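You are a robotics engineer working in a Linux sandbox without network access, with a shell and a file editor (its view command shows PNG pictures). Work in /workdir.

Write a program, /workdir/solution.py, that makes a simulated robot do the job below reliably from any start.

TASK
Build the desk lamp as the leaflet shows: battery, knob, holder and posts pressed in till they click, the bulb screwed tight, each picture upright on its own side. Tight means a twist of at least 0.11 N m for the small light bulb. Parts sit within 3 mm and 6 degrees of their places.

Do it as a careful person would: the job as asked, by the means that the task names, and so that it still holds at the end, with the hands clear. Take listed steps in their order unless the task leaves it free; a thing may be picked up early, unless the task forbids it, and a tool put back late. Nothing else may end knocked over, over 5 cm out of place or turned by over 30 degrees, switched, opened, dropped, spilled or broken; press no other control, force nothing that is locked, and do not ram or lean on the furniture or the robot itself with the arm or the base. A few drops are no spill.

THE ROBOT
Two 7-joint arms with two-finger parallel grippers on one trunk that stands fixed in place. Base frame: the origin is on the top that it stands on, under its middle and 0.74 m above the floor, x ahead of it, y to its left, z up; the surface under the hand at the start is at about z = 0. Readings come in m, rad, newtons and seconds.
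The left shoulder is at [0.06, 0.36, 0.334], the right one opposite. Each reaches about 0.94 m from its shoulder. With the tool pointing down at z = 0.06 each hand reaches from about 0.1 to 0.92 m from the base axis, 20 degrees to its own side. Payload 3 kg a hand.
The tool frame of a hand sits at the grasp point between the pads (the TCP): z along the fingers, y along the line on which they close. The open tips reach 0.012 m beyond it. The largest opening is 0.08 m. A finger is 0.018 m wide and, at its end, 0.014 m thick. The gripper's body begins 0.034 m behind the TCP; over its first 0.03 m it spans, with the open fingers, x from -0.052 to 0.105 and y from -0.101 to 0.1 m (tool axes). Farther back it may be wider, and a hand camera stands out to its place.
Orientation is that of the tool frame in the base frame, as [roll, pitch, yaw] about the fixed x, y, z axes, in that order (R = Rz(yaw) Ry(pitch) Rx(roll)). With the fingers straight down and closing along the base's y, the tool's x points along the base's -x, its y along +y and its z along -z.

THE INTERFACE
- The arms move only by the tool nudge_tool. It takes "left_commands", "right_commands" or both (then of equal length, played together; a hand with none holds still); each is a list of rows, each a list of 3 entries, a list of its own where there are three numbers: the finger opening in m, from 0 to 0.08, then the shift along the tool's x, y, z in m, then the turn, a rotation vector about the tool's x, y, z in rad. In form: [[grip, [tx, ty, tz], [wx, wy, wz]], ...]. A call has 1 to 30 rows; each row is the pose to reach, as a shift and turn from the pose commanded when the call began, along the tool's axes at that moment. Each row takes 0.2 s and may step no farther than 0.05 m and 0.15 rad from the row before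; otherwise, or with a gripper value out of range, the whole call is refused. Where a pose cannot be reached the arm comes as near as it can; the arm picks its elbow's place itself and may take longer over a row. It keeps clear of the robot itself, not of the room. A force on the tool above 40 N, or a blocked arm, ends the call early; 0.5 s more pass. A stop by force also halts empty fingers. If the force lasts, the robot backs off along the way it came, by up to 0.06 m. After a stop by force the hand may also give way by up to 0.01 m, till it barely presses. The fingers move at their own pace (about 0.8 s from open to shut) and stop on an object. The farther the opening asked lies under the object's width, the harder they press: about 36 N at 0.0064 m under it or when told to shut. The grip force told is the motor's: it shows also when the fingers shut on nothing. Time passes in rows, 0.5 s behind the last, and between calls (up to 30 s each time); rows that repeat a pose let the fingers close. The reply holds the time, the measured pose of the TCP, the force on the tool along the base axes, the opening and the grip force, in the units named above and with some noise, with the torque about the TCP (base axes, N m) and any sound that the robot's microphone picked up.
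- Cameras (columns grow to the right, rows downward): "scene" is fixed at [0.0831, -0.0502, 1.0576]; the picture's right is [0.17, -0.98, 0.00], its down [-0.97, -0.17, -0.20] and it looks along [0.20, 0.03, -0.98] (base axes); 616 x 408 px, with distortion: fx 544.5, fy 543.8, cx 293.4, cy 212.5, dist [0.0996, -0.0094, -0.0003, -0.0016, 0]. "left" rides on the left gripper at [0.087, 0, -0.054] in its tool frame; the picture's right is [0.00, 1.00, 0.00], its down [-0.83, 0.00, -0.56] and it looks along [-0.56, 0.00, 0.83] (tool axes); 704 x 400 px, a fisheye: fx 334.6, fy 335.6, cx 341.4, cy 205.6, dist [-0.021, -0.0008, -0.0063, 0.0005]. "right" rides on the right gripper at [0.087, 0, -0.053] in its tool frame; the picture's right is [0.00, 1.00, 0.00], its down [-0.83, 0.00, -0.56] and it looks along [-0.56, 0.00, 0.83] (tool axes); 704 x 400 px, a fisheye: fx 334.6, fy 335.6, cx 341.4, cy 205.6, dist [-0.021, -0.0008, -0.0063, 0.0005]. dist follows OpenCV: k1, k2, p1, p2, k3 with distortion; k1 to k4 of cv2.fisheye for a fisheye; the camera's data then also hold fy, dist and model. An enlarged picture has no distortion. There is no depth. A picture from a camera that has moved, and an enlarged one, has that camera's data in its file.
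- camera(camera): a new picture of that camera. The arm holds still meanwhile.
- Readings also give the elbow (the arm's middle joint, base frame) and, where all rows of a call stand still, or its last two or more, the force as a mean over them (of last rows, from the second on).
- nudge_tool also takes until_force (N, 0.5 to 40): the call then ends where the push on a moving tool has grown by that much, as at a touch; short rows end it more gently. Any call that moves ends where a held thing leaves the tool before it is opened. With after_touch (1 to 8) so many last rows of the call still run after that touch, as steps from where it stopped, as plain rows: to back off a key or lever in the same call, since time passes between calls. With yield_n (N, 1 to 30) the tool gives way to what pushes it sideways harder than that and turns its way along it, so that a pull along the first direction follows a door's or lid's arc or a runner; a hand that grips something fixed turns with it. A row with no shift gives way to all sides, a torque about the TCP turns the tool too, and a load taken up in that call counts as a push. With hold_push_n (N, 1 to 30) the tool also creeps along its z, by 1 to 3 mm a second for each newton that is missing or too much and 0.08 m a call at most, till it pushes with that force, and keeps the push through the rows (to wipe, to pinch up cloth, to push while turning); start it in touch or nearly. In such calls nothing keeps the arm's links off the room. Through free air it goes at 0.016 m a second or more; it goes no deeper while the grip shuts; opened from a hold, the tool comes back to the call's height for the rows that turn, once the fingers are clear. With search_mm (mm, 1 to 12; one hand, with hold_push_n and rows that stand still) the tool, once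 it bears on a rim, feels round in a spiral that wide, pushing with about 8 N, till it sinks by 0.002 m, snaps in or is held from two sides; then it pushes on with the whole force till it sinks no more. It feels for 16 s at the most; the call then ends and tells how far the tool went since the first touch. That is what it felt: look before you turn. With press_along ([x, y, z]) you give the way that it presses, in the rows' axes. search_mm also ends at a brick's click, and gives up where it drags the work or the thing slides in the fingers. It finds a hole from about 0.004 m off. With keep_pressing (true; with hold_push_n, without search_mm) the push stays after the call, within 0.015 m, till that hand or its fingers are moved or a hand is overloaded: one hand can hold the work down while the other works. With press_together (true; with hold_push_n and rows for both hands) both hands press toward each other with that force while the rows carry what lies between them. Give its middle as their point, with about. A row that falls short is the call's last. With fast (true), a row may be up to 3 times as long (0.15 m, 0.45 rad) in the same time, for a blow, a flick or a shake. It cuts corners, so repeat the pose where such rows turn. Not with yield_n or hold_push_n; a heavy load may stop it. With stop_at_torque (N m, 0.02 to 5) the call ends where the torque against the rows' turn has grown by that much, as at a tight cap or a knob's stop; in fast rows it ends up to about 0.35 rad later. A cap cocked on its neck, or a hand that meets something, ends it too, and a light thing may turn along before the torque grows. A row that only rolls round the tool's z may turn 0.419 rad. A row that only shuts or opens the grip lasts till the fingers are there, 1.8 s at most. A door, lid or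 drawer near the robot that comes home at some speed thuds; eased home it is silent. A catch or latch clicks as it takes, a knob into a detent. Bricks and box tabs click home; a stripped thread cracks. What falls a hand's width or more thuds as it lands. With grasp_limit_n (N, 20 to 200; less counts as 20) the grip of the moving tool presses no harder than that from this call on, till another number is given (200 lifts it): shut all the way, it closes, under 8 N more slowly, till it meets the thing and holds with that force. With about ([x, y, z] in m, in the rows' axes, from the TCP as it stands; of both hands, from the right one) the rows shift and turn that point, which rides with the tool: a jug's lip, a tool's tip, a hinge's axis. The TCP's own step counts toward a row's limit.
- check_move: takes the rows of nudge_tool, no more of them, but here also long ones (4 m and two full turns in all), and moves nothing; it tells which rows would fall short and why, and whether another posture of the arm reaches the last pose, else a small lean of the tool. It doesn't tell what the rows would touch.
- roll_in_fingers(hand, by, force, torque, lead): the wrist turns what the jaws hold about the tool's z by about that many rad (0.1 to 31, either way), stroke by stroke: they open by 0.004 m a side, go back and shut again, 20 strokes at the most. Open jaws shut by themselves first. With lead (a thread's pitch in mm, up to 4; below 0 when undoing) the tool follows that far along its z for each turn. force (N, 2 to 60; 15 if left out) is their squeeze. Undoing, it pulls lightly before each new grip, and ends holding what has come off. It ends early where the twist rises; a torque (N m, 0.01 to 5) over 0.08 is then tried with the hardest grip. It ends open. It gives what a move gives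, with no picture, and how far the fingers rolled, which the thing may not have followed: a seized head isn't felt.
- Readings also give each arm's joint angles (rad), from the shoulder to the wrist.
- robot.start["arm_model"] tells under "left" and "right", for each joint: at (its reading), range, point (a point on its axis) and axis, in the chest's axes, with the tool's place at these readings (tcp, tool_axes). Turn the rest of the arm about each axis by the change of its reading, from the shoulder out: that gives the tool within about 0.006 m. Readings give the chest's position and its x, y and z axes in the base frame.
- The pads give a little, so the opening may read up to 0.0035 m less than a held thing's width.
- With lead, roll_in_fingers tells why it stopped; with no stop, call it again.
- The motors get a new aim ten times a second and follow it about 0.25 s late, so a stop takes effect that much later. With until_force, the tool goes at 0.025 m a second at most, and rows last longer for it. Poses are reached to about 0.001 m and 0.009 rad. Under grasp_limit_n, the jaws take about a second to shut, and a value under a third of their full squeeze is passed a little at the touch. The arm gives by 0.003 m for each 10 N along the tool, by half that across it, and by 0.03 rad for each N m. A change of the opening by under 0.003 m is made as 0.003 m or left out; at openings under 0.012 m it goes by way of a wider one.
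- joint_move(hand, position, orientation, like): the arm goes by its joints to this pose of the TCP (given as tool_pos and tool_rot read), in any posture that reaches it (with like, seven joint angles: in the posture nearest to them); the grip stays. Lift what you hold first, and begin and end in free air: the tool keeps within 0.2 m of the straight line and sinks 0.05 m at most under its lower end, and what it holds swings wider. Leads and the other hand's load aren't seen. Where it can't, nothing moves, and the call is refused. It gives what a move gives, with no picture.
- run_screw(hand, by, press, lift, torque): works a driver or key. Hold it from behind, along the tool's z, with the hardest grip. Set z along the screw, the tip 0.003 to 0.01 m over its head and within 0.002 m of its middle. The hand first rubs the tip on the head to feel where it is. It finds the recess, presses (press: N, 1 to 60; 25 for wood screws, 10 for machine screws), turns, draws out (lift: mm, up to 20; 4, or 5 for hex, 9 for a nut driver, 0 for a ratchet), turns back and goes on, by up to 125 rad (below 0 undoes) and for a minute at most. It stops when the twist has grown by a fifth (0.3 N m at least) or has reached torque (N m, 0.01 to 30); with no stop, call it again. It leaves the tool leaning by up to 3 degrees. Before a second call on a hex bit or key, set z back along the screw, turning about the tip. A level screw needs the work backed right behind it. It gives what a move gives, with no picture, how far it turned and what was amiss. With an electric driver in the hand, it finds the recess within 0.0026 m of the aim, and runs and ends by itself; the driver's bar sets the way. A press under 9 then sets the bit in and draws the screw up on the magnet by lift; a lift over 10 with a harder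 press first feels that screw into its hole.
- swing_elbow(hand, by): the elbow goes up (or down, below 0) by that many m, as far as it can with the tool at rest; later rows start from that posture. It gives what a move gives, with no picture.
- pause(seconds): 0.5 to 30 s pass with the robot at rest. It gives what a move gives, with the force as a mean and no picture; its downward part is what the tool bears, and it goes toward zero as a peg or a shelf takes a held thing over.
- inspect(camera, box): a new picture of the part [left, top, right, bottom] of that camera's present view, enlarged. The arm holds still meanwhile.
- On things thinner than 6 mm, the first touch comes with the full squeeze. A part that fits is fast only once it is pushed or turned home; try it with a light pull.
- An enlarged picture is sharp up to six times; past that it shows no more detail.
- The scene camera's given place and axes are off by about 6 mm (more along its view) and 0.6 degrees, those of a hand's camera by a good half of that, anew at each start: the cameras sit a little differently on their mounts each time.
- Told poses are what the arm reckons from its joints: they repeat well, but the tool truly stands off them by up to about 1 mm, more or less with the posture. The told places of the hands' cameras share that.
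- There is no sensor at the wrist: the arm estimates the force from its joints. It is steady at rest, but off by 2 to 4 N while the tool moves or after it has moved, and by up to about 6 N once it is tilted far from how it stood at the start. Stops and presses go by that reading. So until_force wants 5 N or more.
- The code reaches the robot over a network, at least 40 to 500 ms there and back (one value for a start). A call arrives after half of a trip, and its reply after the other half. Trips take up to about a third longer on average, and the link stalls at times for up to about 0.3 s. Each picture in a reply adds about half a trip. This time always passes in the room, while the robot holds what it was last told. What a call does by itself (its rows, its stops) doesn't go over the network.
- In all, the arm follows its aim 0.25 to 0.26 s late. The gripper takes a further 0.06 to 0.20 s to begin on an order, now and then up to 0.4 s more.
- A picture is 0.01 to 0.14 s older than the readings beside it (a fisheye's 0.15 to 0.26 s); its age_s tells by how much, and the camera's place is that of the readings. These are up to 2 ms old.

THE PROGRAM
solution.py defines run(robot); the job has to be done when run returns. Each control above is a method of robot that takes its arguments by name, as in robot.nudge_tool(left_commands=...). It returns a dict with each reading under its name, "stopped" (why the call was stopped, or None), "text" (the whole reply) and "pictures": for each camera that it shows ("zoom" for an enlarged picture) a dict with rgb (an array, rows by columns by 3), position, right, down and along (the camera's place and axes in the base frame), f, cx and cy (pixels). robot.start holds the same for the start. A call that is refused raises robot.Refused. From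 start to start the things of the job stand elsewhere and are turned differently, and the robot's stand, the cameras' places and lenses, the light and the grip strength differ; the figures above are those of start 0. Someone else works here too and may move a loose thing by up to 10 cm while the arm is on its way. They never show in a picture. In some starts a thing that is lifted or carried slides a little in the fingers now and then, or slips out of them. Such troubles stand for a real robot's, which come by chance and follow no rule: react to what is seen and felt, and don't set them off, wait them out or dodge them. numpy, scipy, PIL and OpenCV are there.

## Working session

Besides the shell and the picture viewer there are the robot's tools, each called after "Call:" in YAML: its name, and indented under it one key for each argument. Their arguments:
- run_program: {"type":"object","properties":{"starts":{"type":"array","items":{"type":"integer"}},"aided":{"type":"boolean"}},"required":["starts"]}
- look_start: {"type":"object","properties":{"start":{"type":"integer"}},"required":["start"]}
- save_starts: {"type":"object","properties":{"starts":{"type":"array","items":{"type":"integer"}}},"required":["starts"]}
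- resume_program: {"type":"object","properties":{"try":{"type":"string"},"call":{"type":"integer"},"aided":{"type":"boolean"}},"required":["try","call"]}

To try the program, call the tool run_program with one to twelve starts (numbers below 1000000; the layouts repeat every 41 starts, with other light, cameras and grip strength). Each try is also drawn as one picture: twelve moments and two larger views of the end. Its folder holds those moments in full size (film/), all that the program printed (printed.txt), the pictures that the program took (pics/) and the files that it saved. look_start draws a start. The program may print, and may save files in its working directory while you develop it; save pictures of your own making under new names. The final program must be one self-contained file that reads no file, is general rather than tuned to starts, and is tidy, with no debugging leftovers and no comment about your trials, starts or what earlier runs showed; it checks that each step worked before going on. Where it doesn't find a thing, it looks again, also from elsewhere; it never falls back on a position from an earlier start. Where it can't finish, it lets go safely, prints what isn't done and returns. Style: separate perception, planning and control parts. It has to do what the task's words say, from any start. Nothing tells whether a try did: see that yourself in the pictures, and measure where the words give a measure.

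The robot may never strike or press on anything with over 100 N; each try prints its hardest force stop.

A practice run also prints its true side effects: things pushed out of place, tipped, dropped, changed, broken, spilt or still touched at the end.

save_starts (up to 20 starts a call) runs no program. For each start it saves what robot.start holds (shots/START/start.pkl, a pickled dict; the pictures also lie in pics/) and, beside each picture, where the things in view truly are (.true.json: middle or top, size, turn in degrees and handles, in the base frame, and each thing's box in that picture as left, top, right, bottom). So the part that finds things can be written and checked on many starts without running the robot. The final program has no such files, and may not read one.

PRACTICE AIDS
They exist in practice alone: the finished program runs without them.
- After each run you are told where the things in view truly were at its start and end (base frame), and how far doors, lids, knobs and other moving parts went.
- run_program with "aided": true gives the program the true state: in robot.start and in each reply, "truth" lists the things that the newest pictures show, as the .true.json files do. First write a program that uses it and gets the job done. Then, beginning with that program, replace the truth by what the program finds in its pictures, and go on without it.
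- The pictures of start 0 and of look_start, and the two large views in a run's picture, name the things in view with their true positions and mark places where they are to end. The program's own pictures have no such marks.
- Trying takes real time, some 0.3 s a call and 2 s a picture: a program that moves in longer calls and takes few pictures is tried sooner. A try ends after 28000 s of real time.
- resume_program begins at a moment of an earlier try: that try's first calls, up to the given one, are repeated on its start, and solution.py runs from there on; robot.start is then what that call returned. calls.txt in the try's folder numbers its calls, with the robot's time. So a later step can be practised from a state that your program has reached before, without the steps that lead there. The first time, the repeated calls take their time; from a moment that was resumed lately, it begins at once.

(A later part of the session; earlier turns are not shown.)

```bash
cd /workdir/dev; sed -n 298,330p p5_plan.py; sed -n 1,62p p6_moves.py; cat p7_control.py
```

```text
        def column(q, up_to):
            """How far the tool can rise straight from a posture toward a height, and its posture there."""
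            rises = np.arange(0, max(up_to - height(q)[0], 0) + 0.02, 0.02)
            raised, valid = chain.solve(np.array([shift(z=rise) for rise in rises]) @ chain.tool_at(q), q)
            rooms = room(raised)
            valid &= (rooms > min(rooms[0] - 0.003, 0.012)) & (np.abs(raised[:, 6] - q[6]) < 0.3)
            last = max(int(np.argmin(np.r_[valid, False])) - 1, 0)
            return float(rises[last]), raised[last]

        def free(stops):
            ends = np.array([stops[0], stops[-1]])
            had, floor = room(ends), min(height(ends).min(), self.CRUISING) - 0.03
            for a, b in zip(stops, stops[1:]):
                q = np.linspace(a, b, 3 + int(np.abs((b - a) * (1, 1, 1, 1, 0.6, 0.6, 0.3)).max() / 0.025))
                wanted = np.minimum(0.025, (had - 0.002 + 0.04 * np.abs(q[:, None] - ends).max(2)).min(1))
                if (height(q) < floor).any() or (room(q) < wanted).any():
                    return False
            return True

        if np.abs(goal - start).max() < 0.15 and free([start, goal]):
            return Route(0.0, [goal], 0.0)
        home = self.homes[hand]
        scatter = np.random.default_rng(0).normal(size=(80, 7)) * (0.5, 0.4, 0.3, 0.4, 0.5, 0.4, 0.6)
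        detours = np.clip((start + goal + home) / 3 + scatter, chain.low + 0.2, chain.high - 0.2)
        columns = [(column(start, up_to), column(goal, up_to)) for up_to in self.CRUISING + np.array([0, 0.09, 0.18, -0.1])]
        for via in [[], [home], *detours[:, None]]:
            for (rise, first), (fall, last) in columns:
                if free([first, *via, last]):
                    return Route(rise, [*via, last], fall)
        return None


# ======================================================================================
# Planning: the parts, how each may be held, and the way from where it lies to its seat
# ======================================================================================

@dataclass
class Grasp:
    """The tool's pose in a part's frame, and the part's width between the pads."""
    pose: np.ndarray
    width: float

    @property
    def opening(self):
        return min(self.width + 0.011, 0.08)


@dataclass
class Part:
    """`seats` are equally right poses on the base; the part first meets its place `entry` above them."""
    name: str
    shape: Shape
    seats: list
    grasps: list
    entry: float
    fit: str = "loose"


def pinches(height, width, turns, pitches, rolls=(0,), yaw=0):
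    """Grasps at a height (mm) on a part's axis: turned about it in steps, pitched away from it and rolled (degrees)."""
    return [Grasp(shift(z=height * MM) @ turn(z=math.radians(yaw + 360 * k / turns)) @ FINGERS_DOWN
                  @ turn(y=math.radians(pitch)) @ turn(z=math.radians(roll)), width * MM)
            for k in range(turns) for pitch in pitches for roll in rolls]


def seats(x, y, z, turns, yaw=0.0):
    return [flat_pose(x * MM, y * MM, yaw + 2 * math.pi * k / turns, z * MM) for k in range(turns)]


def panel(name, x, y):
    return Part(name, PANELS[name], seats(x, LAMP_AXIS_Y + y, DECK, 2, math.pi / 2 if x else 0.0),
                pinches(100, 3, 2, (0, 15, -15)), 110 * MM, "slide")


SIDEWAYS = (60, 75, 90, 105, 120, -60, -75, -90, -105, -120)
POST_NAMES = [f"post {k + 1}" for k in range(4)]
STEPS = [
    Part("battery", BATTERY, seats(CLIP_X, CONTROLS_Y, DECK, 1),
         pinches(14, 26.5, 2, (0, 10, -10, 20, -20, 30)) + pinches(17.5, 48.5, 2, (0, 12, -12, 25), yaw=90), 9 * MM, "click"),
    Part("knob", KNOB, seats(SHAFT_X, CONTROLS_Y, 24.5, 12), pinches(14, 23.6, 12, (0, 25, -20)), 11 * MM, "click"),
    Part("holder", HOLDER, seats(0, LAMP_AXIS_Y, DECK, 4),
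         pinches(23, 28, 24, (0,)) + pinches(0, 28, 24, SIDEWAYS) + pinches(13, 28, 24, SIDEWAYS)
         + pinches(7.5, 37, 24, (90,), (90, -90)), 11 * MM, "click"),
    Part("bulb", BULB, seats(0, LAMP_AXIS_Y, DECK + 11.3, 12),
         pinches(46, 35, 12, (0,)) + pinches(7, 13.4, 24, SIDEWAYS) + pinches(43.5, 35, 24, SIDEWAYS, (0, 20, -20)), 15 * MM, "screw"),
    *[Part(name, POST, seats(x, y, DECK, 4), pinches(100, 16, 4, (0, 15, -15)), 11 * MM, "click")
      for name, (x, y) in zip(POST_NAMES, POST_HOLES)],
    panel("tree", 0, 40), panel("rocket", -40, 0), panel("star", 40, 0), panel("heart", 0, -40),
    Part("roof", ROOF, seats(0, LAMP_AXIS_Y, DECK + 110, 4), pinches(19.5, 18, 12, (0, 25, -20)), 9 * MM)]


@dataclass


# ======================================================================================
# Control: moving the arms and taking pictures
# ======================================================================================

class Setback(Exception):
    """A step didn't work; it may be tried again."""


class Lost(Setback):
    """The named thing isn't where it was believed to be."""

    def __init__(self, name, how="isn't where it was"):
        super().__init__(f"the {name} {how}")
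        self.name = name


class OutOfReach(Setback):
    """An arm couldn't follow its rows."""


class Link:
    """The connection to the robot, with its latest readings and the number of clicks heard so far."""

    def __init__(self, robot):
        self.robot, self.reading = robot, robot.start
        self.at_rest, self.clicks = True, 0

    def act(self, control, **arguments):
        try:
            reply = getattr(self.robot, control)(**arguments)
        except self.robot.Refused as refusal:
            raise Setback(f"{control} was refused: {refusal}") from refusal
        self.reading = {**self.reading, **reply}
        self.at_rest = control in ("pause", "inspect")
        self.clicks += any(sound in str(reply.get("heard")) for sound in ("snap", "click"))
        return reply

    def rest(self):
        if not self.at_rest:
            self.act("pause", seconds=0.5)


class Arm:
    """One arm. `aim` is the tool pose from which the robot counts its rows.

    `part` is what it holds, and `load` that part's shape and pose in the tool frame."""

    WIDE, EMPTY = 0.08, 1.0 * MM

    def __init__(self, link, hand, chain):
        self.link, self.hand, self.chain = link, hand, chain
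        self.aim, self.grip = self.pose, self.WIDE
        self.part, self.load, self.held_width = None, None, 0.0

    def read(self, name):
        return self.link.reading[f"{self.hand}_{name}"]

    @property
    def pose(self):
        pose = shift(*self.read("tool_pos"))
        pose[:3, :3] = Rotation.from_euler("xyz", self.read("tool_rot")).as_matrix()
        return pose

    @property
    def joints(self):
        return np.array(self.read("joint angles"))

    @property
    def width(self):
        return self.read("grip_width")

    @property
    def held(self):
        """The load in the room's frame."""
        return Thing(self.load.shape, self.pose @ self.load.pose)

    @property
    def grasp(self):
        return Grasp(inv(self.load.pose), self.width)

    @property
    def bulk(self):
        balls = hand_spheres(self.width)
        return balls if self.load is None else np.vstack([balls, thing_spheres(self.load)])

    @property
    def fingers(self):
        return [Thing(FINGER, self.pose @ turn(z=side) @ shift(y=self.width / 2)) for side in (0, math.pi)]

    def hold(self, part, pose):
        self.part, self.load, self.held_width = part, Thing(part.shape, pose), self.width

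    def forget_load(self):
        self.part = self.load = None

    def check_load(self):
        """Makes sure that what was held is still between the fingers."""
        if self.part and self.width < max(self.held_width - 0.003, self.EMPTY):
            self.link.act("pause", seconds=1.0)
            self.held_width, name = self.width, self.part.name
            if self.width < self.EMPTY:
                self.forget_load()
                raise Lost(name, "slipped out of the fingers")

    def _moved(self, reply, goal, options=()):
        fell_short = "out of reach" in reply["text"]
        self.aim = self.pose if reply["stopped"] or fell_short or "hold_push_n" in options else goal
        self.check_load()
        if fell_short:
            raise OutOfReach(f"the {self.hand} arm fell short")
        if reply["stopped"] and not options:
            raise Setback(reply["stopped"])

    def play(self, poses, **options):
        """Runs the tool through the poses, one row each; tells whether it stopped short, as one of the options asks."""
        for first in range(0, len(poses), 30):
            batch = poses[first:first + 30]
            steps = [step_of(inv(self.aim) @ pose) for pose in batch]
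            rows = [[self.grip, step[:3].tolist(), step[3:].tolist()] for step in steps]
            reply = self.link.act("nudge_tool", **{f"{self.hand}_commands": rows}, **options)
            self._moved(reply, batch[-1], options)
            if reply["stopped"]:
                return True
        return False

    def glide(self, goal, step=0.025, **options):
        """Takes the tool straight to a pose, by `step` a row."""
        move = step_of(inv(self.aim) @ goal)
        count = max(1, math.ceil(np.linalg.norm(move[:3]) / step), math.ceil(np.linalg.norm(move[3:]) / 0.1))
        return self.play([self.aim @ step_pose(move * k / count) for k in range(1, count + 1)], **options)

    def rise(self, height, step=0.025):
        self.glide(shift(z=height) @ self.aim, step)

    def steer(self, goal, step=0.025, **options):
        """Glides from where the tool is measured to be, which takes out what it lags behind its aim."""
        self.link.rest()
        self.aim = self.pose
        return self.glide(goal, step, **options)

    def home_in(self, goal, tip):
        """Comes down onto a pose from just over it, again and again, till a point that rides with the tool stands true."""
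        self.steer(shift(z=0.006) @ goal)
        for _ in range(4):
            self.play([shift(z=height) @ goal for height in (0.006, 0.006, 0.006, 0.003, 0.0)])
            self.link.rest()
            miss = (apply(self.pose, tip) - apply(goal, tip)) * (1, 1, 0)
            if np.linalg.norm(miss) < 0.35 * MM:
                return
            self.aim = shift(*0.7 * miss) @ self.aim

    def relax(self):
        """Takes off whatever push the tool is left with."""
        self.link.rest()
        self.glide(self.pose)

        self.grip = float(np.clip(opening, 0, self.WIDE))
        self.play([self.aim])

    def let_go(self, opening, away):
        self.forget_load()
        self.set_grip(opening)
        self.glide(away)

    def swing(self, stops):
        """Goes by the joints through the postures, in legs short enough to stay on the planned way."""
        for stop in stops:
            start = self.joints
            legs = math.ceil(np.abs((stop - start) * (1, 1, 1, 1, 0.7, 0.7, 0.3)).max() / 0.9)
            for q in np.linspace(start, stop, legs + 1)[1:]:
                goal = self.chain.tool_at(q)[0]
                reply = self.link.act("joint_move", hand=self.hand, position=goal[:3, 3].tolist(), like=q.tolist(),
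                                      orientation=Rotation.from_matrix(goal[:3, :3]).as_euler("xyz").tolist())
                self._moved(reply, goal)


class Eye:
    """A hand's camera. `mount` is its pose in the tool frame, put right by calibration."""

    def __init__(self, link, arm):
        self.link, self.arm = link, arm
        self.lens = link.robot.start["pictures"][arm.hand]
        told = shift(*self.lens["position"])
        told[:3, :3] = Rotation.from_matrix(np.c_[self.lens["right"], self.lens["down"], self.lens["along"]]).as_matrix()
        self.mount, self.balance = inv(arm.pose) @ told, None

    def box_round(self, points, margin):
        """The part of the fisheye picture that shows the points (camera frame), with a margin in px."""
        lens, across = self.lens, np.linalg.norm(points[:, :2], axis=1, keepdims=True)
        angle = np.arctan2(across, points[:, 2:])
        bent = angle * (1 + sum(k * angle ** (2 * n + 2) for n, k in enumerate(lens["dist"])))
        pixels = points[:, :2] / np.maximum(across, 1e-9) * bent * (lens["f"], lens["fy"]) + (lens["cx"], lens["cy"])
        size = np.array(lens["rgb"].shape[1::-1])
        low = np.clip(pixels.min(0) - margin, size * (0.15, 0), size * (0.85, 1) - 60)
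        high = np.clip(pixels.max(0) + margin, low + 60, size * (0.85, 1))
        return [int(v) for v in (*low, *high)]

    def snap(self, points, other):
        """A view of the given points of the room, or a wide one; the other arm's hand may be in the way."""
        self.link.rest()
        pose = self.arm.pose @ self.mount
        seen = box(1.4, 1.4, (1, 1)) if points is None else apply(inv(pose), points)
        picture = self.link.act("inspect", camera=self.arm.hand, box=self.box_round(seen, 12))["pictures"]["zoom"]
        view = View(picture, pose, self.balance, [*self.arm.fingers, *other.fingers, Thing(PALM, other.pose)])
        self.balance = view.balance
        return view


class Crew:
    """Both arms with their cameras, and what they know of the room."""

    BUMP = 10.0

    def __init__(self, robot):
        self.link = Link(robot)
        chains = {hand: Chain(robot.start, hand) for hand in HANDS}
        self.arms = {hand: Arm(self.link, hand, chains[hand]) for hand in HANDS}
        self.eyes = {hand: Eye(self.link, self.arms[hand]) for hand in HANDS}
        self.world = World([chain.shoulder for chain in chains.values()])
        self.planner = Planner(self.world, chains)
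        self.tactics = Tactics(self.planner)

    def body(self, hand):
        return self.planner.body(hand, self.arms[hand].joints, self.arms[hand].bulk)[0]

    def travel(self, hand, posture, alone=True):
        """Takes an arm to a posture along a free route; with `alone`, the other arm is parked first."""
        arm, other = self.arms[hand], self.arms[OTHER[hand]]
        if alone:
            self.park(other.hand)
        if np.abs(arm.joints - posture).max() < 0.04:
            return
        route = self.planner.route(hand, arm.joints, posture, arm.bulk, self.body(other.hand))
        if route is None:
            raise Setback(f"the {hand} arm finds no free way")
        if route.rise:
            arm.rise(route.rise, 0.03)
        arm.swing(route.stops)
        if route.fall and arm.glide(shift(z=-route.fall) @ arm.aim, until_force=self.BUMP):
            arm.rise(0.04)
            raise Setback(f"the {hand} hand met something on its way down")

    def return_to(self, hand, tool, posture):
        """Takes the tool to a pose in free air: straight if it is near, else by way of a posture near that pose."""
        distance, angle = gap(self.arms[hand].pose, tool)
        if distance > 0.06 or angle > 0.1:
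            self.travel(hand, posture)
        self.arms[hand].steer(tool)

    def park(self, hand):
        self.travel(hand, self.planner.homes[hand], alone=False)

    def look(self, hand, points=None):
        view = self.eyes[hand].snap(points, self.arms[OTHER[hand]])
        for arm in self.arms.values():
            arm.check_load()
        return view

    def vantages(self, hand, cameras, alone=True):
        other = None if alone else self.body(OTHER[hand])
        return self.tactics.vantages(hand, cameras, self.eyes[hand].mount, self.arms[hand].bulk, other)
```

```bash
cd /workdir/dev; cat p9_build.py
```

```text
# ======================================================================================
# Control: building the lamp
# ======================================================================================

TOUCH = 8.0


class Fitting:
    """One attempt to make a held part fast in its seat; `aside` moves the aim off the seat by a little."""

    PRESS, TWIST = 32.0, 0.25
    MOUTH, HOME = 2.5 * MM, 2.0 * MM

    def __init__(self, crew, scout, part, reach, aside):
        self.crew, self.scout, self.part, self.reach, self.aside = crew, scout, part, reach, aside
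        self.world, self.arm = crew.world, crew.arms[reach.hand]
        self.seat = inv(self.world.things["base"].pose) @ reach.pose
        self.clicks_before = crew.link.clicks

    @property
    def place(self):
        return self.world.things["base"].pose @ self.seat

    @property
    def proud(self):
        return (inv(self.place) @ self.arm.held.pose)[2, 3]

    @property
    def at_rim(self):
        return self.proud > self.part.entry - self.MOUTH

    @property
    def clicked(self):
        return self.crew.link.clicks > self.clicks_before

    def over(self, height):
        """The tool pose that holds the part at a height over its seat."""
        return shift(z=height) @ self.place @ self.aside @ inv(self.arm.load.pose)

    def gauge_panel(self):
        """Measures a panel where its lower end, which is hard to tell from the base's wood, shows against the table."""
        near = max(np.array([(35.5, 0, 3), (-35.5, 0, 3)]) * MM, key=lambda end: apply(self.arm.load.pose, end)[0])
        self.arm.glide(self.crew.tactics.backdrop(self.reach, apply(self.arm.load.pose, near)))
        self.scout.gauge(self.arm.hand)
        self.arm.glide(self.reach.before, 0.015)

    def line_up(self):
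        """Brings the part to just over its seat; False if a close look shows that the reach has to be planned anew."""
        arm, part = self.arm, self.part
        self.crew.travel(arm.hand, self.reach.posture)
        if part.fit == "slide":
            self.gauge_panel()
        for height in (0.016, 0.008):
            self.scout.locate(arm.hand, "base")
            if part.fit != "slide":
                self.scout.gauge(arm.hand)
            distance, angle = gap(self.over(self.reach.short), self.reach.tool)
            if distance > 0.008 or angle > 0.1:
                return False
            if arm.steer(self.over(part.entry + height), until_force=TOUCH):
                arm.rise(0.02)
                raise Setback(f"the {part.name} met something over its seat")
        arm.home_in(self.over(part.entry + 0.002), arm.load.pose[:3, 3])
        return True

    def lower(self):
        """Lowers the part till it bears: slowly through the mouth and over the last stretch."""
        entry, end = self.part.entry, self.reach.short - 0.002
        heights = [*np.arange(entry + 0.001, entry - 0.004, -0.0012), *np.arange(entry - 0.005, 0.012, -0.008),
                   *np.arange(min(entry - 0.005, 0.01), end, -0.002), end]
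        for _ in range(3):
            rest = [self.over(height) for height in heights if height < self.proud or height == end]
            if not self.arm.play(rest, until_force=TOUCH) or self.part.fit != "slide" or self.at_rim or self.proud < self.HOME:
                return

    def insert(self, feel):
        """Lowers the part and presses what has to click; with `feel`, it first feels round for the way in."""
        arm, fit, short = self.arm, self.part.fit, self.reach.short
        self.clicks_before = self.crew.link.clicks
        self.lower()
        if feel and fit in ("click", "loose") and self.at_rim and not self.clicked:
            arm.play([arm.aim] * 5, hold_push_n=12.0, search_mm=2.5, press_along=(-arm.pose[2, :3]).tolist())
        if fit == "click" and not self.clicked:
            arm.link.rest()
            arm.aim = arm.pose
            arm.glide(shift(z=short - 0.012 - self.proud) @ arm.aim, 0.0015, until_force=self.PRESS * (0.6 if short else 1))
        arm.relax()
        if fit in ("click", "loose") and not self.clicked:
            self.scout.gauge(arm.hand)
        still_out = {"click": self.part.entry - 0.0015, "screw": 0.011, "slide": 0.012, "loose": 0.004}[fit]
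        if self.proud > still_out and not (fit == "click" and self.clicked):
            arm.rise(self.part.entry + 0.012 - self.proud)
            raise Setback(f"the {self.part.name} didn't go in")

    def screw(self):
        """Turns the bulb in, stroke by stroke, till it is down and the twist has risen twice running."""
        arm, proud, opening = self.arm, self.proud, self.reach.grasp.opening
        arm.forget_load()
        turned = stops = 0
        while turned < 12 * math.pi:
            arm.set_grip(opening)
            axis = flat_pose(*self.place[:2, 3], yaw_of(arm.pose @ FINGERS_DOWN), self.place[2, 3] + 46 * MM) @ FINGERS_DOWN
            first, last = self.crew.tactics.stroke(arm.hand, arm.joints, axis, self.reach.grasp)
            with suppress(OutOfReach):
                for _ in range(2):
                    arm.steer(shift(z=proud) @ axis @ turn(z=first))
            arm.set_grip(0.0)
            arm.link.rest()
            if arm.width < 0.028:
                arm.let_go(opening, shift(z=0.06) @ arm.aim)
                raise Lost(self.part.name, "has left its socket")
            proud -= arm.pose[2, 3]
            legs = math.ceil((last - first) / 1.6)
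            angles = np.linspace(0, (last - first) / legs, 30)[1:]
            stopped = False
            with suppress(OutOfReach):
                stopped = any(arm.play([arm.aim @ turn(z=a) for a in angles], hold_push_n=12.0, stop_at_torque=self.TWIST)
                              for _ in range(legs))
            arm.link.rest()
            proud += arm.pose[2, 3]
            turned += max(last - first, 0.5)
            stops = stops + 1 if stopped and proud < self.MOUTH else 0
            if stops == 2:
                return
        arm.let_go(opening, shift(z=0.06) @ arm.aim)
        raise Lost(self.part.name, "doesn't come tight")

    def press_home(self, tool):
        """Presses a part that is all but in its seat down with a fingertip, the hand turned as in the given tool pose."""
        arm = self.arm
        tip = np.array([np.clip(-0.3 * tool[2, 0], -0.009, 0.009), 0.005, 0.012])
        on_top = shift(*apply(self.place, (0, 0, self.part.shape.high[2])) - apply(tool, tip)) @ tool
        self.crew.return_to(arm.hand, shift(z=0.04) @ on_top, self.reach.posture)
        arm.set_grip(0.0)
        arm.steer(shift(z=-0.002) @ on_top, until_force=TOUCH)
        arm.steer(shift(z=-0.014) @ on_top, 0.002, until_force=36.0 if self.part.fit == "click" else 12.0)
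        arm.let_go(0.04, shift(z=0.05) @ on_top)

    def finish(self):
        """Lets the part go, presses it home unless it has clicked, and makes sure by a look that it is down."""
        arm, part, tool = self.arm, self.part, self.arm.aim
        self.world.put(part.name, Thing(part.shape, self.place), "base")
        arm.let_go(self.reach.grasp.opening, shift(z=0.06) @ tool)
        unsure = part.fit == "click" and not self.clicked
        for _ in range(3):
            if unsure:
                self.press_home(tool)
            self.scout.locate(arm.hand, "base")
            proud = self.scout.confirm(arm.hand, part.name)
            if proud < self.HOME or part.fit == "screw":
                return
            unsure = True
        self.world.put(part.name, Thing(part.shape, shift(z=proud) @ self.place))
        raise Setback(f"the {part.name} stands proud")


class Builder:
    """Brings part after part from where it lies to its seat."""

    PATIENCE, STEPS_A_PART = 12, 40
    FEELING = [(0, 0), (0, 0), (0, 0), (1, 0), (-1, 0), (0, 1), (0, -1), (2, 0), (-2, 0)]

    def __init__(self, robot):
        self.crew = Crew(robot)
        self.scout = Scout(self.crew)
        self.world, self.tactics, self.arms = self.crew.world, self.crew.tactics, self.crew.arms
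        self.misses, self.source = 0, None

    @property
    def holder(self):
        """The arm that holds a part, or None."""
        return next((arm for arm in self.arms.values() if arm.part), None)

    def close_on(self, arm, part, grasp, pose):
        """Goes straight in to the grasp, shuts the fingers and makes sure that the part is between them."""
        tool = pose @ grasp.pose
        arm.grip = grasp.opening
        if arm.steer(tool @ shift(z=-0.035), until_force=TOUCH) or arm.steer(tool, until_force=TOUCH):
            arm.glide(arm.aim @ shift(z=-0.04))
            raise Lost(part.name, "or something else was in the fingers' way")
        arm.set_grip(0.0)
        arm.link.rest()
        if not max(grasp.width - 0.0036, arm.EMPTY) < arm.width < grasp.width + 0.002:
            arm.let_go(grasp.opening, tool @ shift(z=-0.06))
            raise Lost(part.name, "didn't come to lie between the fingers")
        in_hand = inv(arm.pose) @ pose
        in_hand[1, 3] -= apply(in_hand, grasp.pose[:3, 3])[1]
        arm.hold(part, in_hand)

    def pick(self, part, reach):
        """Picks the part up, unless a close look shows that the reach has to be planned anew."""
        arm = self.arms[reach.hand]
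        self.crew.travel(reach.hand, reach.posture)
        arm.set_grip(max(0.06, reach.grasp.opening))
        self.scout.locate(reach.hand, part.name)
        pose = self.world.things[part.name].pose
        distance, angle = gap(pose @ reach.grasp.pose, reach.tool)
        if distance < 0.005 and angle < 0.1:
            self.close_on(arm, part, reach.grasp, pose)
            self.source = pose, self.world.carriers[part.name]
            self.world.take(part.name)
            arm.rise(0.045, 0.012)

    def put_down(self, part, reach):
        arm = self.arms[reach.hand]
        self.crew.travel(reach.hand, reach.posture)
        self.scout.gauge(reach.hand)
        if gap(reach.pose @ inv(arm.load.pose), reach.pose @ reach.grasp.pose)[0] > 0.004:
            return
        arm.steer(shift(z=reach.short - 0.5 * MM) @ reach.pose @ inv(arm.load.pose), until_force=6.0)
        self.world.put(part.name, Thing(part.shape, reach.pose), self.source[1] if reach.pose is self.source[0] else None)
        arm.let_go(reach.grasp.opening, arm.aim @ shift(z=-0.06))

    def hand_over(self, part, give, take):
        giver, taker = self.arms[give.hand], self.arms[take.hand]
        self.crew.travel(give.hand, give.posture)
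        giver.steer(give.tool)
        self.crew.travel(take.hand, take.posture, alone=False)
        taker.set_grip(max(0.06, take.grasp.opening))
        self.scout.gauge(give.hand)
        view = self.crew.look(take.hand, grown(giver.held, 0.008))
        pose, match = in_fingers(view, giver.held, giver.pose, IN_OTHER_HAND)
        pose = pose if match > 0.3 else giver.held.pose
        distance, angle = gap(pose @ take.grasp.pose, take.tool)
        if distance > 0.008 or angle > 0.12:
            giver.load.pose = inv(giver.pose) @ pose
            return
        self.close_on(taker, part, take.grasp, pose)
        giver.let_go(give.grasp.opening, giver.aim @ shift(z=-0.06))

    def seat(self, part, reach):
        """Lines the part up over its seat, lowers it in, makes it fast and lets go."""
        x, y = np.array(self.FEELING[self.misses % len(self.FEELING)]) * MM
        fitting = Fitting(self.crew, self.scout, part, reach, shift(x * (2 if part.fit == "slide" else 1), y))
        if fitting.line_up():
            self.misses += 1
            fitting.insert(feel=self.misses % 2 == 0)
            if part.fit == "screw":
                fitting.screw()
            fitting.finish()

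    def shove(self, reach, push):
        """Pushes the base along the table with open fingers."""
        arm = self.arms[reach.hand]
        self.crew.travel(reach.hand, reach.posture)
        arm.set_grip(arm.WIDE)
        self.scout.locate(reach.hand, "base")
        base = self.world.things["base"]
        if gap(base.pose @ reach.grasp.pose, reach.tool)[0] > 0.005:
            return
        if not arm.steer(reach.tool, until_force=TOUCH):
            arm.glide(shift(*push + 0.009 * unit(push)) @ arm.aim, 0.003, until_force=20.0)
            pushed = (arm.pose[:3, 3] - reach.tool[:3, 3]) @ unit(push) - 0.009
            self.world.move("base", shift(*max(pushed, 0) * unit(push)) @ base.pose)
            arm.glide(shift(*-0.006 * unit(push)) @ arm.aim)
        arm.rise(0.06)
        self.scout.locate(reach.hand, "base")

    def way_back(self, arm):
        """A reach that puts the arm's load back where it was taken from, or None."""
        return cheapest(self.tactics.laying(arm.part, arm.hand, arm.grasp, [self.source[0]]))

    def advance(self, part):
        """Takes the part one step toward its seat."""
        arm, finals = self.holder, self.tactics.final_grasps(part)
        if arm is None:
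            step, reaches = self.pick, [self.tactics.pick(part, self.world.things[part.name].pose, finals).reach]
            if reaches[0] is None and (shove := self.tactics.shove(part)):
                return self.shove(*shove)
        elif reach := cheapest(self.tactics.seatings(part, arm.hand, [arm.grasp])):
            step, reaches = self.seat, [reach]
        elif meeting := self.tactics.meeting(part, arm.hand, arm.grasp, finals):
            step, reaches = self.hand_over, meeting
        else:
            step, reaches = self.put_down, [self.tactics.resting_place(part, arm.hand, arm.grasp, finals) or self.way_back(arm)]
        if reaches[0] is None:
            raise Setback(f"there is no way on with the {part.name}")
        try:
            step(part, *reaches)
        except Setback:
            self.tactics.tried += reaches
            raise

    def is_seated(self, part):
        return self.world.carriers.get(part.name) == "base"

    def fit(self, part):
        """Works at one part till it is seated; looks over the table again when things go astray or setbacks pile up."""
        self.misses, self.tactics.tried = 0, []
        setbacks, doubtful = 0, False
        for _ in range(self.STEPS_A_PART):
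            try:
                if self.world.astray or doubtful:
                    doubtful = False
                    self.scout.resurvey()
                if self.is_seated(part):
                    return
                self.advance(part)
            except Setback as setback:
                print(f"Setback: {setback}")
                setbacks += 1
                doubtful = setbacks % 4 == 3
                if isinstance(setback, Lost) and not (self.holder and setback.name == part.name):
                    self.world.astray.add(setback.name)
                if setbacks == self.PATIENCE:
                    break
        raise Setback(f"the {part.name} couldn't be fitted")

    def build(self):
        for attempts_left in (2, 1, 0):
            try:
                self.scout.survey()
                break
            except Setback as setback:
                print(f"Setback: {setback}")
                if not attempts_left:
                    raise
        for part in STEPS:
            self.fit(part)

    def withdraw(self):
        """Puts down whatever is still held and takes both hands clear."""
        for _ in range(3):
            try:
                if arm := self.holder:
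                    if reach := self.way_back(arm):
                        self.put_down(arm.part, reach)
                for hand in HANDS:
                    self.crew.park(hand)
                if not self.holder:
                    return
            except Setback as setback:
                print(f"Setback: {setback}")


def run(robot):
    builder = Builder(robot)
    try:
        builder.build()
        print("The lamp is built.")
    except Setback as setback:
        undone = ", ".join(part.name for part in STEPS if not builder.is_seated(part))
        print(f"Stopped, because {setback}. Not fitted: {undone}.")
    builder.withdraw()
```

```bash
cd /workdir/dev; cat p8_scout.py; cat x_debug.py; cat log.sh resume.sh
```

```text
# ======================================================================================
# Control: looking round, and keeping track of things
# ======================================================================================

UNSURVEYED = Shape(Solid(box((100, 800), 1100, (0, 270))),
                   bulk=[box((100, 560), 1100, (0, 135)), box((560, 800), 1100, (0, 270))])
LOOSE = {"base": BASE, "stand": FULL_STAND, "rack": FULL_RACK, "roof": ROOF,
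         "battery": BATTERY, "knob": KNOB, "holder": HOLDER, "bulb": BULB}
# Hand, the place that it looks at, and the azimuth and slant of its view.
SURVEYS = [
    [("right", (0.33, -0.25), 0.0, 0.0), ("right", (0.43, -0.05), 0.0, 0.2),
     ("left", (0.43, 0.1), 0.0, 0.2), ("left", (0.33, 0.33), 0.0, 0.0)],
    [("left", (0.2, 0.1), -1.6, 0.3), ("right", (0.2, -0.1), 1.6, 0.3),
     ("right", (0.42, -0.3), -1.2, 0.4), ("left", (0.42, 0.3), 1.2, 0.4)]]


class Scout:
    """Takes the cameras to where they are needed and puts what they show into the world."""

    def __init__(self, crew):
        self.crew, self.world = crew, crew.world

    def wide_views(self, survey):
        """Views of the table from high up; a hand that holds something leaves its share to the other."""
        views = []
        for hand, (x, y), azimuth, slant in survey:
            hand = OTHER[hand] if self.crew.arms[hand].part else hand
            cameras = [camera_pose((x, y, 0), distance, azimuth + more, slant)
                       for distance in (0.55, 0.5) for more in (0, 0.4, -0.4)]
            for _, _, posture in self.crew.vantages(hand, cameras)[:1]:
                self.crew.travel(hand, posture)
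                views.append(self.crew.look(hand))
        return views

    def search_table(self, shapes, needed):
        """Looks for the named shapes, from more sides if a needed one is missing; returns those found and the views."""
        views, found = [], {}
        for survey in SURVEYS:
            views += self.wide_views(survey)
            found |= find_things(views, {n: s for n, s in shapes.items() if n not in found}, list(found.values()))
            if not (missing := [name for name in needed if name not in found]):
                return found, views
        raise Setback(f"not found: {', '.join(missing)}")

    def survey(self):
        """Calibrates the cameras on the lamp's base, then finds everything on the table."""
        self.world.put("unsurveyed", Thing(UNSURVEYED, np.eye(4)))
        for arm in self.crew.arms.values():
            arm.glide(shift(-0.05, 0, max(0.42 - arm.pose[2, 3], 0)) @ arm.aim, 0.045)
        base = self.search_table({"base": BASE}, ["base"])[0]["base"]
        for hand in HANDS:
            base = self.calibrate(hand, base)
        found, views = self.search_table(LOOSE, LOOSE)
        for name, thing in found.items():
            self.world.put(name, Thing(thing.shape.kind, thing.pose))
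        for name, post in posts_in(found["stand"], views, POST_NAMES).items():
            self.world.put(name, post, "stand")
        self.world.right_wall = (right_edge(views) or self.world.right_wall) + 0.005
        if leaflet := find_leaflet(views):
            self.world.put("leaflet", leaflet)
        self.read_rack(list(PANELS))
        self.world.take("unsurveyed")

    def resurvey(self):
        """Looks over the table again, for what has gone astray and for whatever else has been moved."""
        world = self.world
        needed = {world.carriers.get(name) or name for name in world.astray}
        shapes = {name: world.whole(name).shape for name in LOOSE if name in world.things and not world.carriers[name]}
        shapes |= {part.name: part.shape for part in STEPS if part.name in needed}
        found, views = self.search_table(shapes, needed)
        moved = [name for name, thing in found.items()
                 if name in needed or np.linalg.norm(thing.middle - world.whole(name).middle) > 0.008]
        for name in moved:
            world.move(name, found[name].pose) if name in world.things else world.put(name, found[name])
        if "stand" in moved:
            for name, post in posts_in(world.things["stand"], views, world.riders("stand")).items():
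                world.put(name, post, "stand")
        if "rack" in moved and world.riders("rack"):
            self.read_rack(world.riders("rack"))
        world.astray.clear()

    def calibrate(self, hand, base):
        """Views the base from several sides and corrects the camera's mount by it; returns the base as measured."""
        cameras = [camera_pose(base.middle, distance, azimuth, slant) for azimuth in np.arange(-3, 3.2, 0.4)
                   for distance, slant in ((0.3, 0.05), (0.3, 0.35), (0.33, 0.6))]
        vantages, views = self.crew.vantages(hand, cameras), []
        for count in (4, 3, 3):
            chosen = []
            for _ in range(min(count, len(vantages))):
                taken = [view.pose for view in views] + [camera for _, camera, _ in chosen]
                novelty = [min([gap(camera, c)[1] + 5 * gap(camera, c)[0] for c in taken], default=0) - 1.5 * cost
                           for cost, camera, _ in vantages]
                chosen.append(vantages.pop(int(np.argmax(novelty))))
            for _, _, posture in sorted(chosen, key=lambda vantage: vantage[2][6]):
                self.crew.travel(hand, posture)
                views.append(self.crew.look(hand, base.corners))
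            if result := calibrate(views, base):
                self.crew.eyes[hand].mount = self.crew.eyes[hand].mount @ result[0]
                return Thing(BASE, result[1])
        raise Setback(f"the {hand} camera can't be calibrated")

    def read_rack(self, names):
        """Looks at the panels' faces to tell which is which."""
        rack, views = self.world.things["rack"], []
        cameras = [camera_pose(rack.middle, 0.42, yaw_of(rack.pose) + side + more, slant)
                   for side in (-math.pi / 2, math.pi / 2) for more in (0, 0.35, -0.35) for slant in (0.5, 0.75)]
        options = [(cost + camera[2, 3] * 5, hand, posture) for hand in HANDS if not self.crew.arms[hand].part
                   for cost, camera, posture in self.crew.vantages(hand, cameras)]
        for _, hand, posture in sorted(options, key=lambda option: option[0])[:4]:
            self.crew.travel(hand, posture)
            views.append(self.crew.look(hand, rack.corners))
            rack = Thing(RACK, refine(views, rack, rack.pose, NEARLY, 0.005)[0])
            if panels := panels_in(rack, views, names):
                self.world.put("rack", rack)
                for name, thing in panels.items():
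                    self.world.put(name, thing, "rack")
                return
        raise Setback("the panels can't be told apart")

    def locate(self, hand, name):
        """Measures, from where the hand is, a thing that should be near its known pose."""
        world, arm = self.world, self.crew.arms[hand]
        name = "rack" if world.carriers[name] == "rack" else name
        if name in ("base", "rack"):
            world.move(name, flat_pose(*world.things[name].pose[:2, 3], yaw_of(world.things[name].pose)))
        with_it = POST_NAMES if name == "base" and set(POST_NAMES) <= set(world.riders(name)) else []
        thing = joined(*[world.things[each] for each in (name, *with_it)])
        blockers = world.others(name, *with_it) + ([arm.held] if arm.part else [])
        pose, match = settle(self.crew.look(hand, thing.corners), thing, NEARLY, 0.004, blockers)
        if match < 0.55 and thing.shape in STANCES and not world.carriers[name] and name != "rack":
            view = self.crew.look(hand, thing.middle + box(*[0.1 + thing.shape.radius] * 2, 0.02))
            find = spot(view, thing.shape, thing.middle, 0.06, blockers)
            if find.score > 0.5:
                closer = settle(self.crew.look(hand, find.thing.corners), find.thing, NEARLY, 0.003, blockers)
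                pose, match = closer if closer[1] > match else (pose, match)
        if match < 0.3:
            raise Lost(name)
        world.move(name, pose)

    def gauge(self, hand):
        """Measures how the hand's load sits in its fingers; tells whether it could be made out."""
        arm = self.crew.arms[hand]
        view = self.crew.look(hand, grown(arm.held, 0.004 + 0.2 * arm.load.shape.radius))
        pose, match = in_fingers(view, arm.held, arm.pose)
        if match > 0.3:
            arm.load.pose = inv(arm.pose) @ pose
        return match > 0.3

    def look_round(self, hand, thing, count):
        """Yields close views of a thing: from where the hand is, then from other sides."""
        yield self.crew.look(hand, grown(thing, 0.012))
        cameras = [camera_pose(thing.middle, 0.2 + thing.shape.radius, azimuth, slant)
                   for azimuth in np.arange(-3, 3.2, 0.4) for slant in (0.3, 0.6)]
        vantages = self.crew.vantages(hand, cameras)
        for _ in range(min(count - 1, len(vantages))):
            here = self.crew.arms[hand].pose @ self.crew.eyes[hand].mount
            novelty = [min(gap(camera, here)[1], 1.5) - cost for cost, camera, _ in vantages]
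            self.crew.travel(hand, vantages.pop(int(np.argmax(novelty)))[2])
            yield self.crew.look(hand, grown(thing, 0.012))

    def confirm(self, hand, name):
        """Makes sure that a part that was just let go is in its seat; returns by how much it stands proud."""
        thing, others = self.world.things[name], self.world.others(name)
        for view in self.look_round(hand, thing, 3):
            pose, match = in_seat(view, thing, others)
            off = inv(thing.pose) @ pose
            if match > 0.35 and np.linalg.norm(off[:2, 3]) < 0.0025 and gap(thing.pose, pose)[1] < 0.1:
                return off[2, 3]
        self.world.take(name)
        raise Lost(name, "doesn't stand at its seat")


# ---- development hooks (not part of the final program) ----
import pickle, time, sys, traceback, os
np.set_printoptions(precision=2, suppress=True, linewidth=170)
_D = dict(calls=0, fits=0, crew=None, t0=time.time())
_logf = open('log.txt', 'w', buffering=1); _print0 = print
def print(*a, **k):
    _print0(*a, **k, file=_logf)
    if str(a[0]).startswith(('Stopped', 'The lamp')): _print0(*a)
def _who(n=2):
    f = sys._getframe(n); names = []
    while f and len(names) < 6:
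        if f.f_code.co_name not in ('act', 'play', 'glide', 'steer', 'swing', '_act', 'rise', '_moved', 'rest', 'set_grip', '<genexpr>', '<module>', 'run', '_run', 'wrapper'): names.append(f.f_code.co_name)
        f = f.f_back
    return names[0] if names else ''
_act0 = Link.act
def _act(self, control, **a):
    _D['calls'] += 1
    r = _act0(self, control, **a)
    if r.get('truth'):
        with open('truth.pkl', 'ab') as f: pickle.dump((_D['calls'], r['truth']), f)
    if control == 'inspect':
        if r.get('heard'): print('     heard at inspect', r['heard'])
        return r
    hand = a.get('hand') or ('left' if 'left_commands' in a else 'right' if 'right_commands' in a else _D.get('hand', 'left'))
    _D['hand'] = hand
    extra = {k: v[:60] if isinstance(v, str) else v for k, v in r.items() if k not in _D.setdefault('keys', set(self.robot.start)) and k not in ('truth',) and 'mean force' not in k and 'joints allow' not in k and not k.startswith('stop')}
    opts = {k: v for k, v in a.items() if k not in ('left_commands', 'right_commands', 'position', 'orientation', 'like', 'hand', 'seconds')}
    rows = a.get(hand + '_commands')
    print('%4d %6.1f %-9s %-5s %-10s' % (_D['calls'], r['clock'], _who(), hand, control[:10]), np.array(r[hand + '_tool_pos']) * 1e3, 'F', np.array(r[hand + '_force']).round(1),
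          'Mz %.2f w %.1f g %.0f' % (r[hand + '_torque'][2], r[hand + '_grip_width'] * 1e3, r[hand + '_grasp_force']),
          ('rows %d %s' % (len(rows), np.r_[rows[-1][1], rows[-1][2]] * 1e3)) if rows else '', opts or '', extra or '', (r['stopped'] or '').replace('the force on the tool changed by as much as was asked', 'force').split('; the commanded')[0])
    with open('texts.txt', 'a') as f: f.write('--- %d %s\n%s\n' % (_D['calls'], control, r['text']))
    return r
Link.act = _act
_snap0 = Eye.snap
def _snap(self, *a, **k):
    v = _snap0(self, *a, **k); v.call = _D['calls']; v.hand = self.arm.hand; v.tool = self.arm.pose
    return v
Eye.snap = _snap
def _name(shape):
    for k, v in list(globals().items()) + list(PANELS.items()):
        if v is shape: return k
    return shape.pieces and [(type(p).__name__, p.points, p.colour, p.traced) for p in shape.pieces]
_refine0 = refine
def refine(views, thing, frame, spread, reach, blockers=()):
    pose, match = _refine0(views, thing, frame, spread, reach, blockers)
    who = sys._getframe(1).f_code.co_name
    who = sys._getframe(2).f_code.co_name if who == 'settle' else who
    if who not in ('spot', 'find_leaflet', 'in_fingers', 'in_seat'): _record(who, views, thing, frame, spread, reach, blockers, pose, match)
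    return pose, match
_inf0 = in_fingers
def in_fingers(view, held, tool, spread=IN_HAND):
    pose, match = _inf0(view, held, tool, spread); _record('gauge' if spread is IN_HAND else 'taker', [view], held, tool, spread, .002, [], pose, match); return pose, match
_ins0 = in_seat
def in_seat(view, thing, blockers):
    pose, match = _ins0(view, thing, blockers); _record('confirm', [view], thing, thing.pose, SEATED, .003, blockers, pose, match); return pose, match
def _record(who, views, thing, frame, spread, reach, blockers, pose, match):
        _D['fits'] += 1; v = views[-1]
        d = step_of(inv(frame) @ pose @ inv(thing.pose) @ frame)
        print('     fit %d (call %d) %s %s match %.2f moved' % (_D['fits'], v.call, who, str(_name(thing.shape))[:8], match), d * 1e3)
        with open('fits.pkl', 'ab') as f:
            pickle.dump(dict(n=_D['fits'], call=v.call, who=who, shape=_name(thing.shape), prior=thing.pose, pose=pose, frame=frame, spread=spread, reach=reach, match=match,
                             blockers=[(_name(b.shape), b.pose) for b in blockers], hands=[(_name(b.shape), b.pose) for b in v.hands], cam=v.pose, f=v.f, c=v.centre, tool=v.tool,
                             balance=v.balance, jpg=cv2.imencode('.jpg', v.rgb, [cv2.IMWRITE_JPEG_QUALITY, 97])[1]), f)
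_wide0 = Scout.wide_views
def _wide(self, survey):
    vs = _wide0(self, survey)
    for v in vs:
        with open('wide.pkl', 'ab') as f:
            pickle.dump(dict(call=v.call, hands=[(_name(b.shape), b.pose) for b in v.hands], cam=v.pose, f=v.f, c=v.centre, balance=v.balance, jpg=cv2.imencode('.jpg', v.rgb, [cv2.IMWRITE_JPEG_QUALITY, 97])[1]), f)
    return vs
Scout.wide_views = _wide
_run0 = run
def run(robot):
    try: _run0(robot)
    except Exception:
        print('Error', traceback.format_exc()); _print0(traceback.format_exc()[-600:])
    print('===== end after call', _D['calls'], 'cpu %.0f real %.0f' % (time.process_time(), time.time() - _D['t0']))
_fit0 = Builder.fit
def _fit(self, part):
    _D['crew'] = self.crew
    c = self.crew
    print('=====', part.name, 'after call', _D['calls'], 'cpu %.0f real %.0f' % (time.process_time(), time.time() - _D['t0']))
    state = dict(things={n: (_name(t.shape), t.pose) for n, t in c.world.things.items()}, carriers=dict(c.world.carriers), wall=c.world.right_wall, calls=_D['calls'],
                 eyes={h: (e.mount, e.balance, {k: v for k, v in e.lens.items()}) for h, e in c.eyes.items()}, start={k: v for k, v in c.link.robot.start.items() if k != 'pictures'} if 'start' not in _D else _D['start'],
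                 grips={h: a.grip for h, a in c.arms.items()}, part=part.name)
    pickle.dump(state, open('state_%s.pkl' % part.name.replace(' ', ''), 'wb'))
    return _fit0(self, part)
Builder.fit = _fit
def _shape(n): return PANELS[n] if n in PANELS else globals()[n]
def restore(robot, path):
    st = pickle.load(open(path, 'rb')); _D['start'] = st['start']; _D['calls'] = st['calls']
    now = dict(robot.start)
    robot.start.setdefault('arm_model', st['start']['arm_model'])
    robot.start['pictures'] = {h: st['eyes'][h][2] for h in HANDS}
    for k, v in st['start'].items(): robot.start.setdefault(k, v)
    b = Builder(robot); c = b.crew
    c.link.act('pause', seconds=.5)
    for h in HANDS:
        c.eyes[h].mount, c.eyes[h].balance, _ = st['eyes'][h]; c.arms[h].grip = st['grips'][h]; c.arms[h].aim = c.arms[h].pose
    for n, (s, p) in st['things'].items(): c.world.put(n, Thing(_shape(s), p), st['carriers'][n])
    c.world.right_wall = st['wall']
    return b, [p.name for p in STEPS].index(st['part'])

#!/bin/bash
# usage: log.sh run first-call last-call     (or: log.sh run  -> setbacks only)
f=/workdir/runs/$1/log.txt; [ -f $f ] || f=/workdir/runs/$1/printed.txt
if [ -z "$2" ]; then awk '/^ *[0-9]+ +[0-9.]+ /{c=$1} /^Setback|^=====|Error/{ if ($0!=p) printf "[%s] %s; ", c, ($1=="=====" ? $2 $3 : $0); p=$0}' $f | sed 's/Setback: //g; s/after//g' | cut -c1-${W:-900}; echo; exit; fi
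awk -v a=$2 -v b=$3 '/^ *[0-9]+ +[0-9.]+ /{c=$1} c>=a && c<=b' $f | grep -v "${X:-joint_move.*g [0-9]* *$\|pause}" | sed -E 's/nudge_tool //; s/stopped in row ([0-9]+) \((left|right) hand\): /STOP\1 /g; s/the force on the tool changed by as much as was asked[^{]*/force /; s/\{.STOP[^,}]*//; s/ +/ /g; s/\[ /[/g; s/until_force/uf/; s/([0-9]\.[0-9])[0-9]+([] ])/\1\2/3g' | cut -c1-${W:-190}
#!/bin/bash
# usage: resume.sh run part [last-part] [extra files]   -> builds a solution that goes on from the saved state
cd /workdir/dev; run=$1; part=$2; last=$3; shift 3
cat > /tmp/x_resume.py <<EOF
def run(robot):
    builder, k = restore(robot, '/workdir/runs/$run/state_$part.pkl')
    for part in STEPS[k:]:
        builder.fit(part)
        if part.name.replace(' ', '') == '$last': break
    pickle.dump(0, open('end.pkl', 'wb'))
    try: Builder.fit(builder, STEPS[STEPS.index(part) + 1]) if False else None
    except Exception: pass
    for hand in HANDS: builder.crew.park(hand)
EOF
./build.sh x_debug.py /tmp/x_resume.py "$@"
python3 -c "
import pickle; print('resume at call', pickle.load(open('/workdir/runs/$run/state_$part.pkl','rb'))['calls'])"
```

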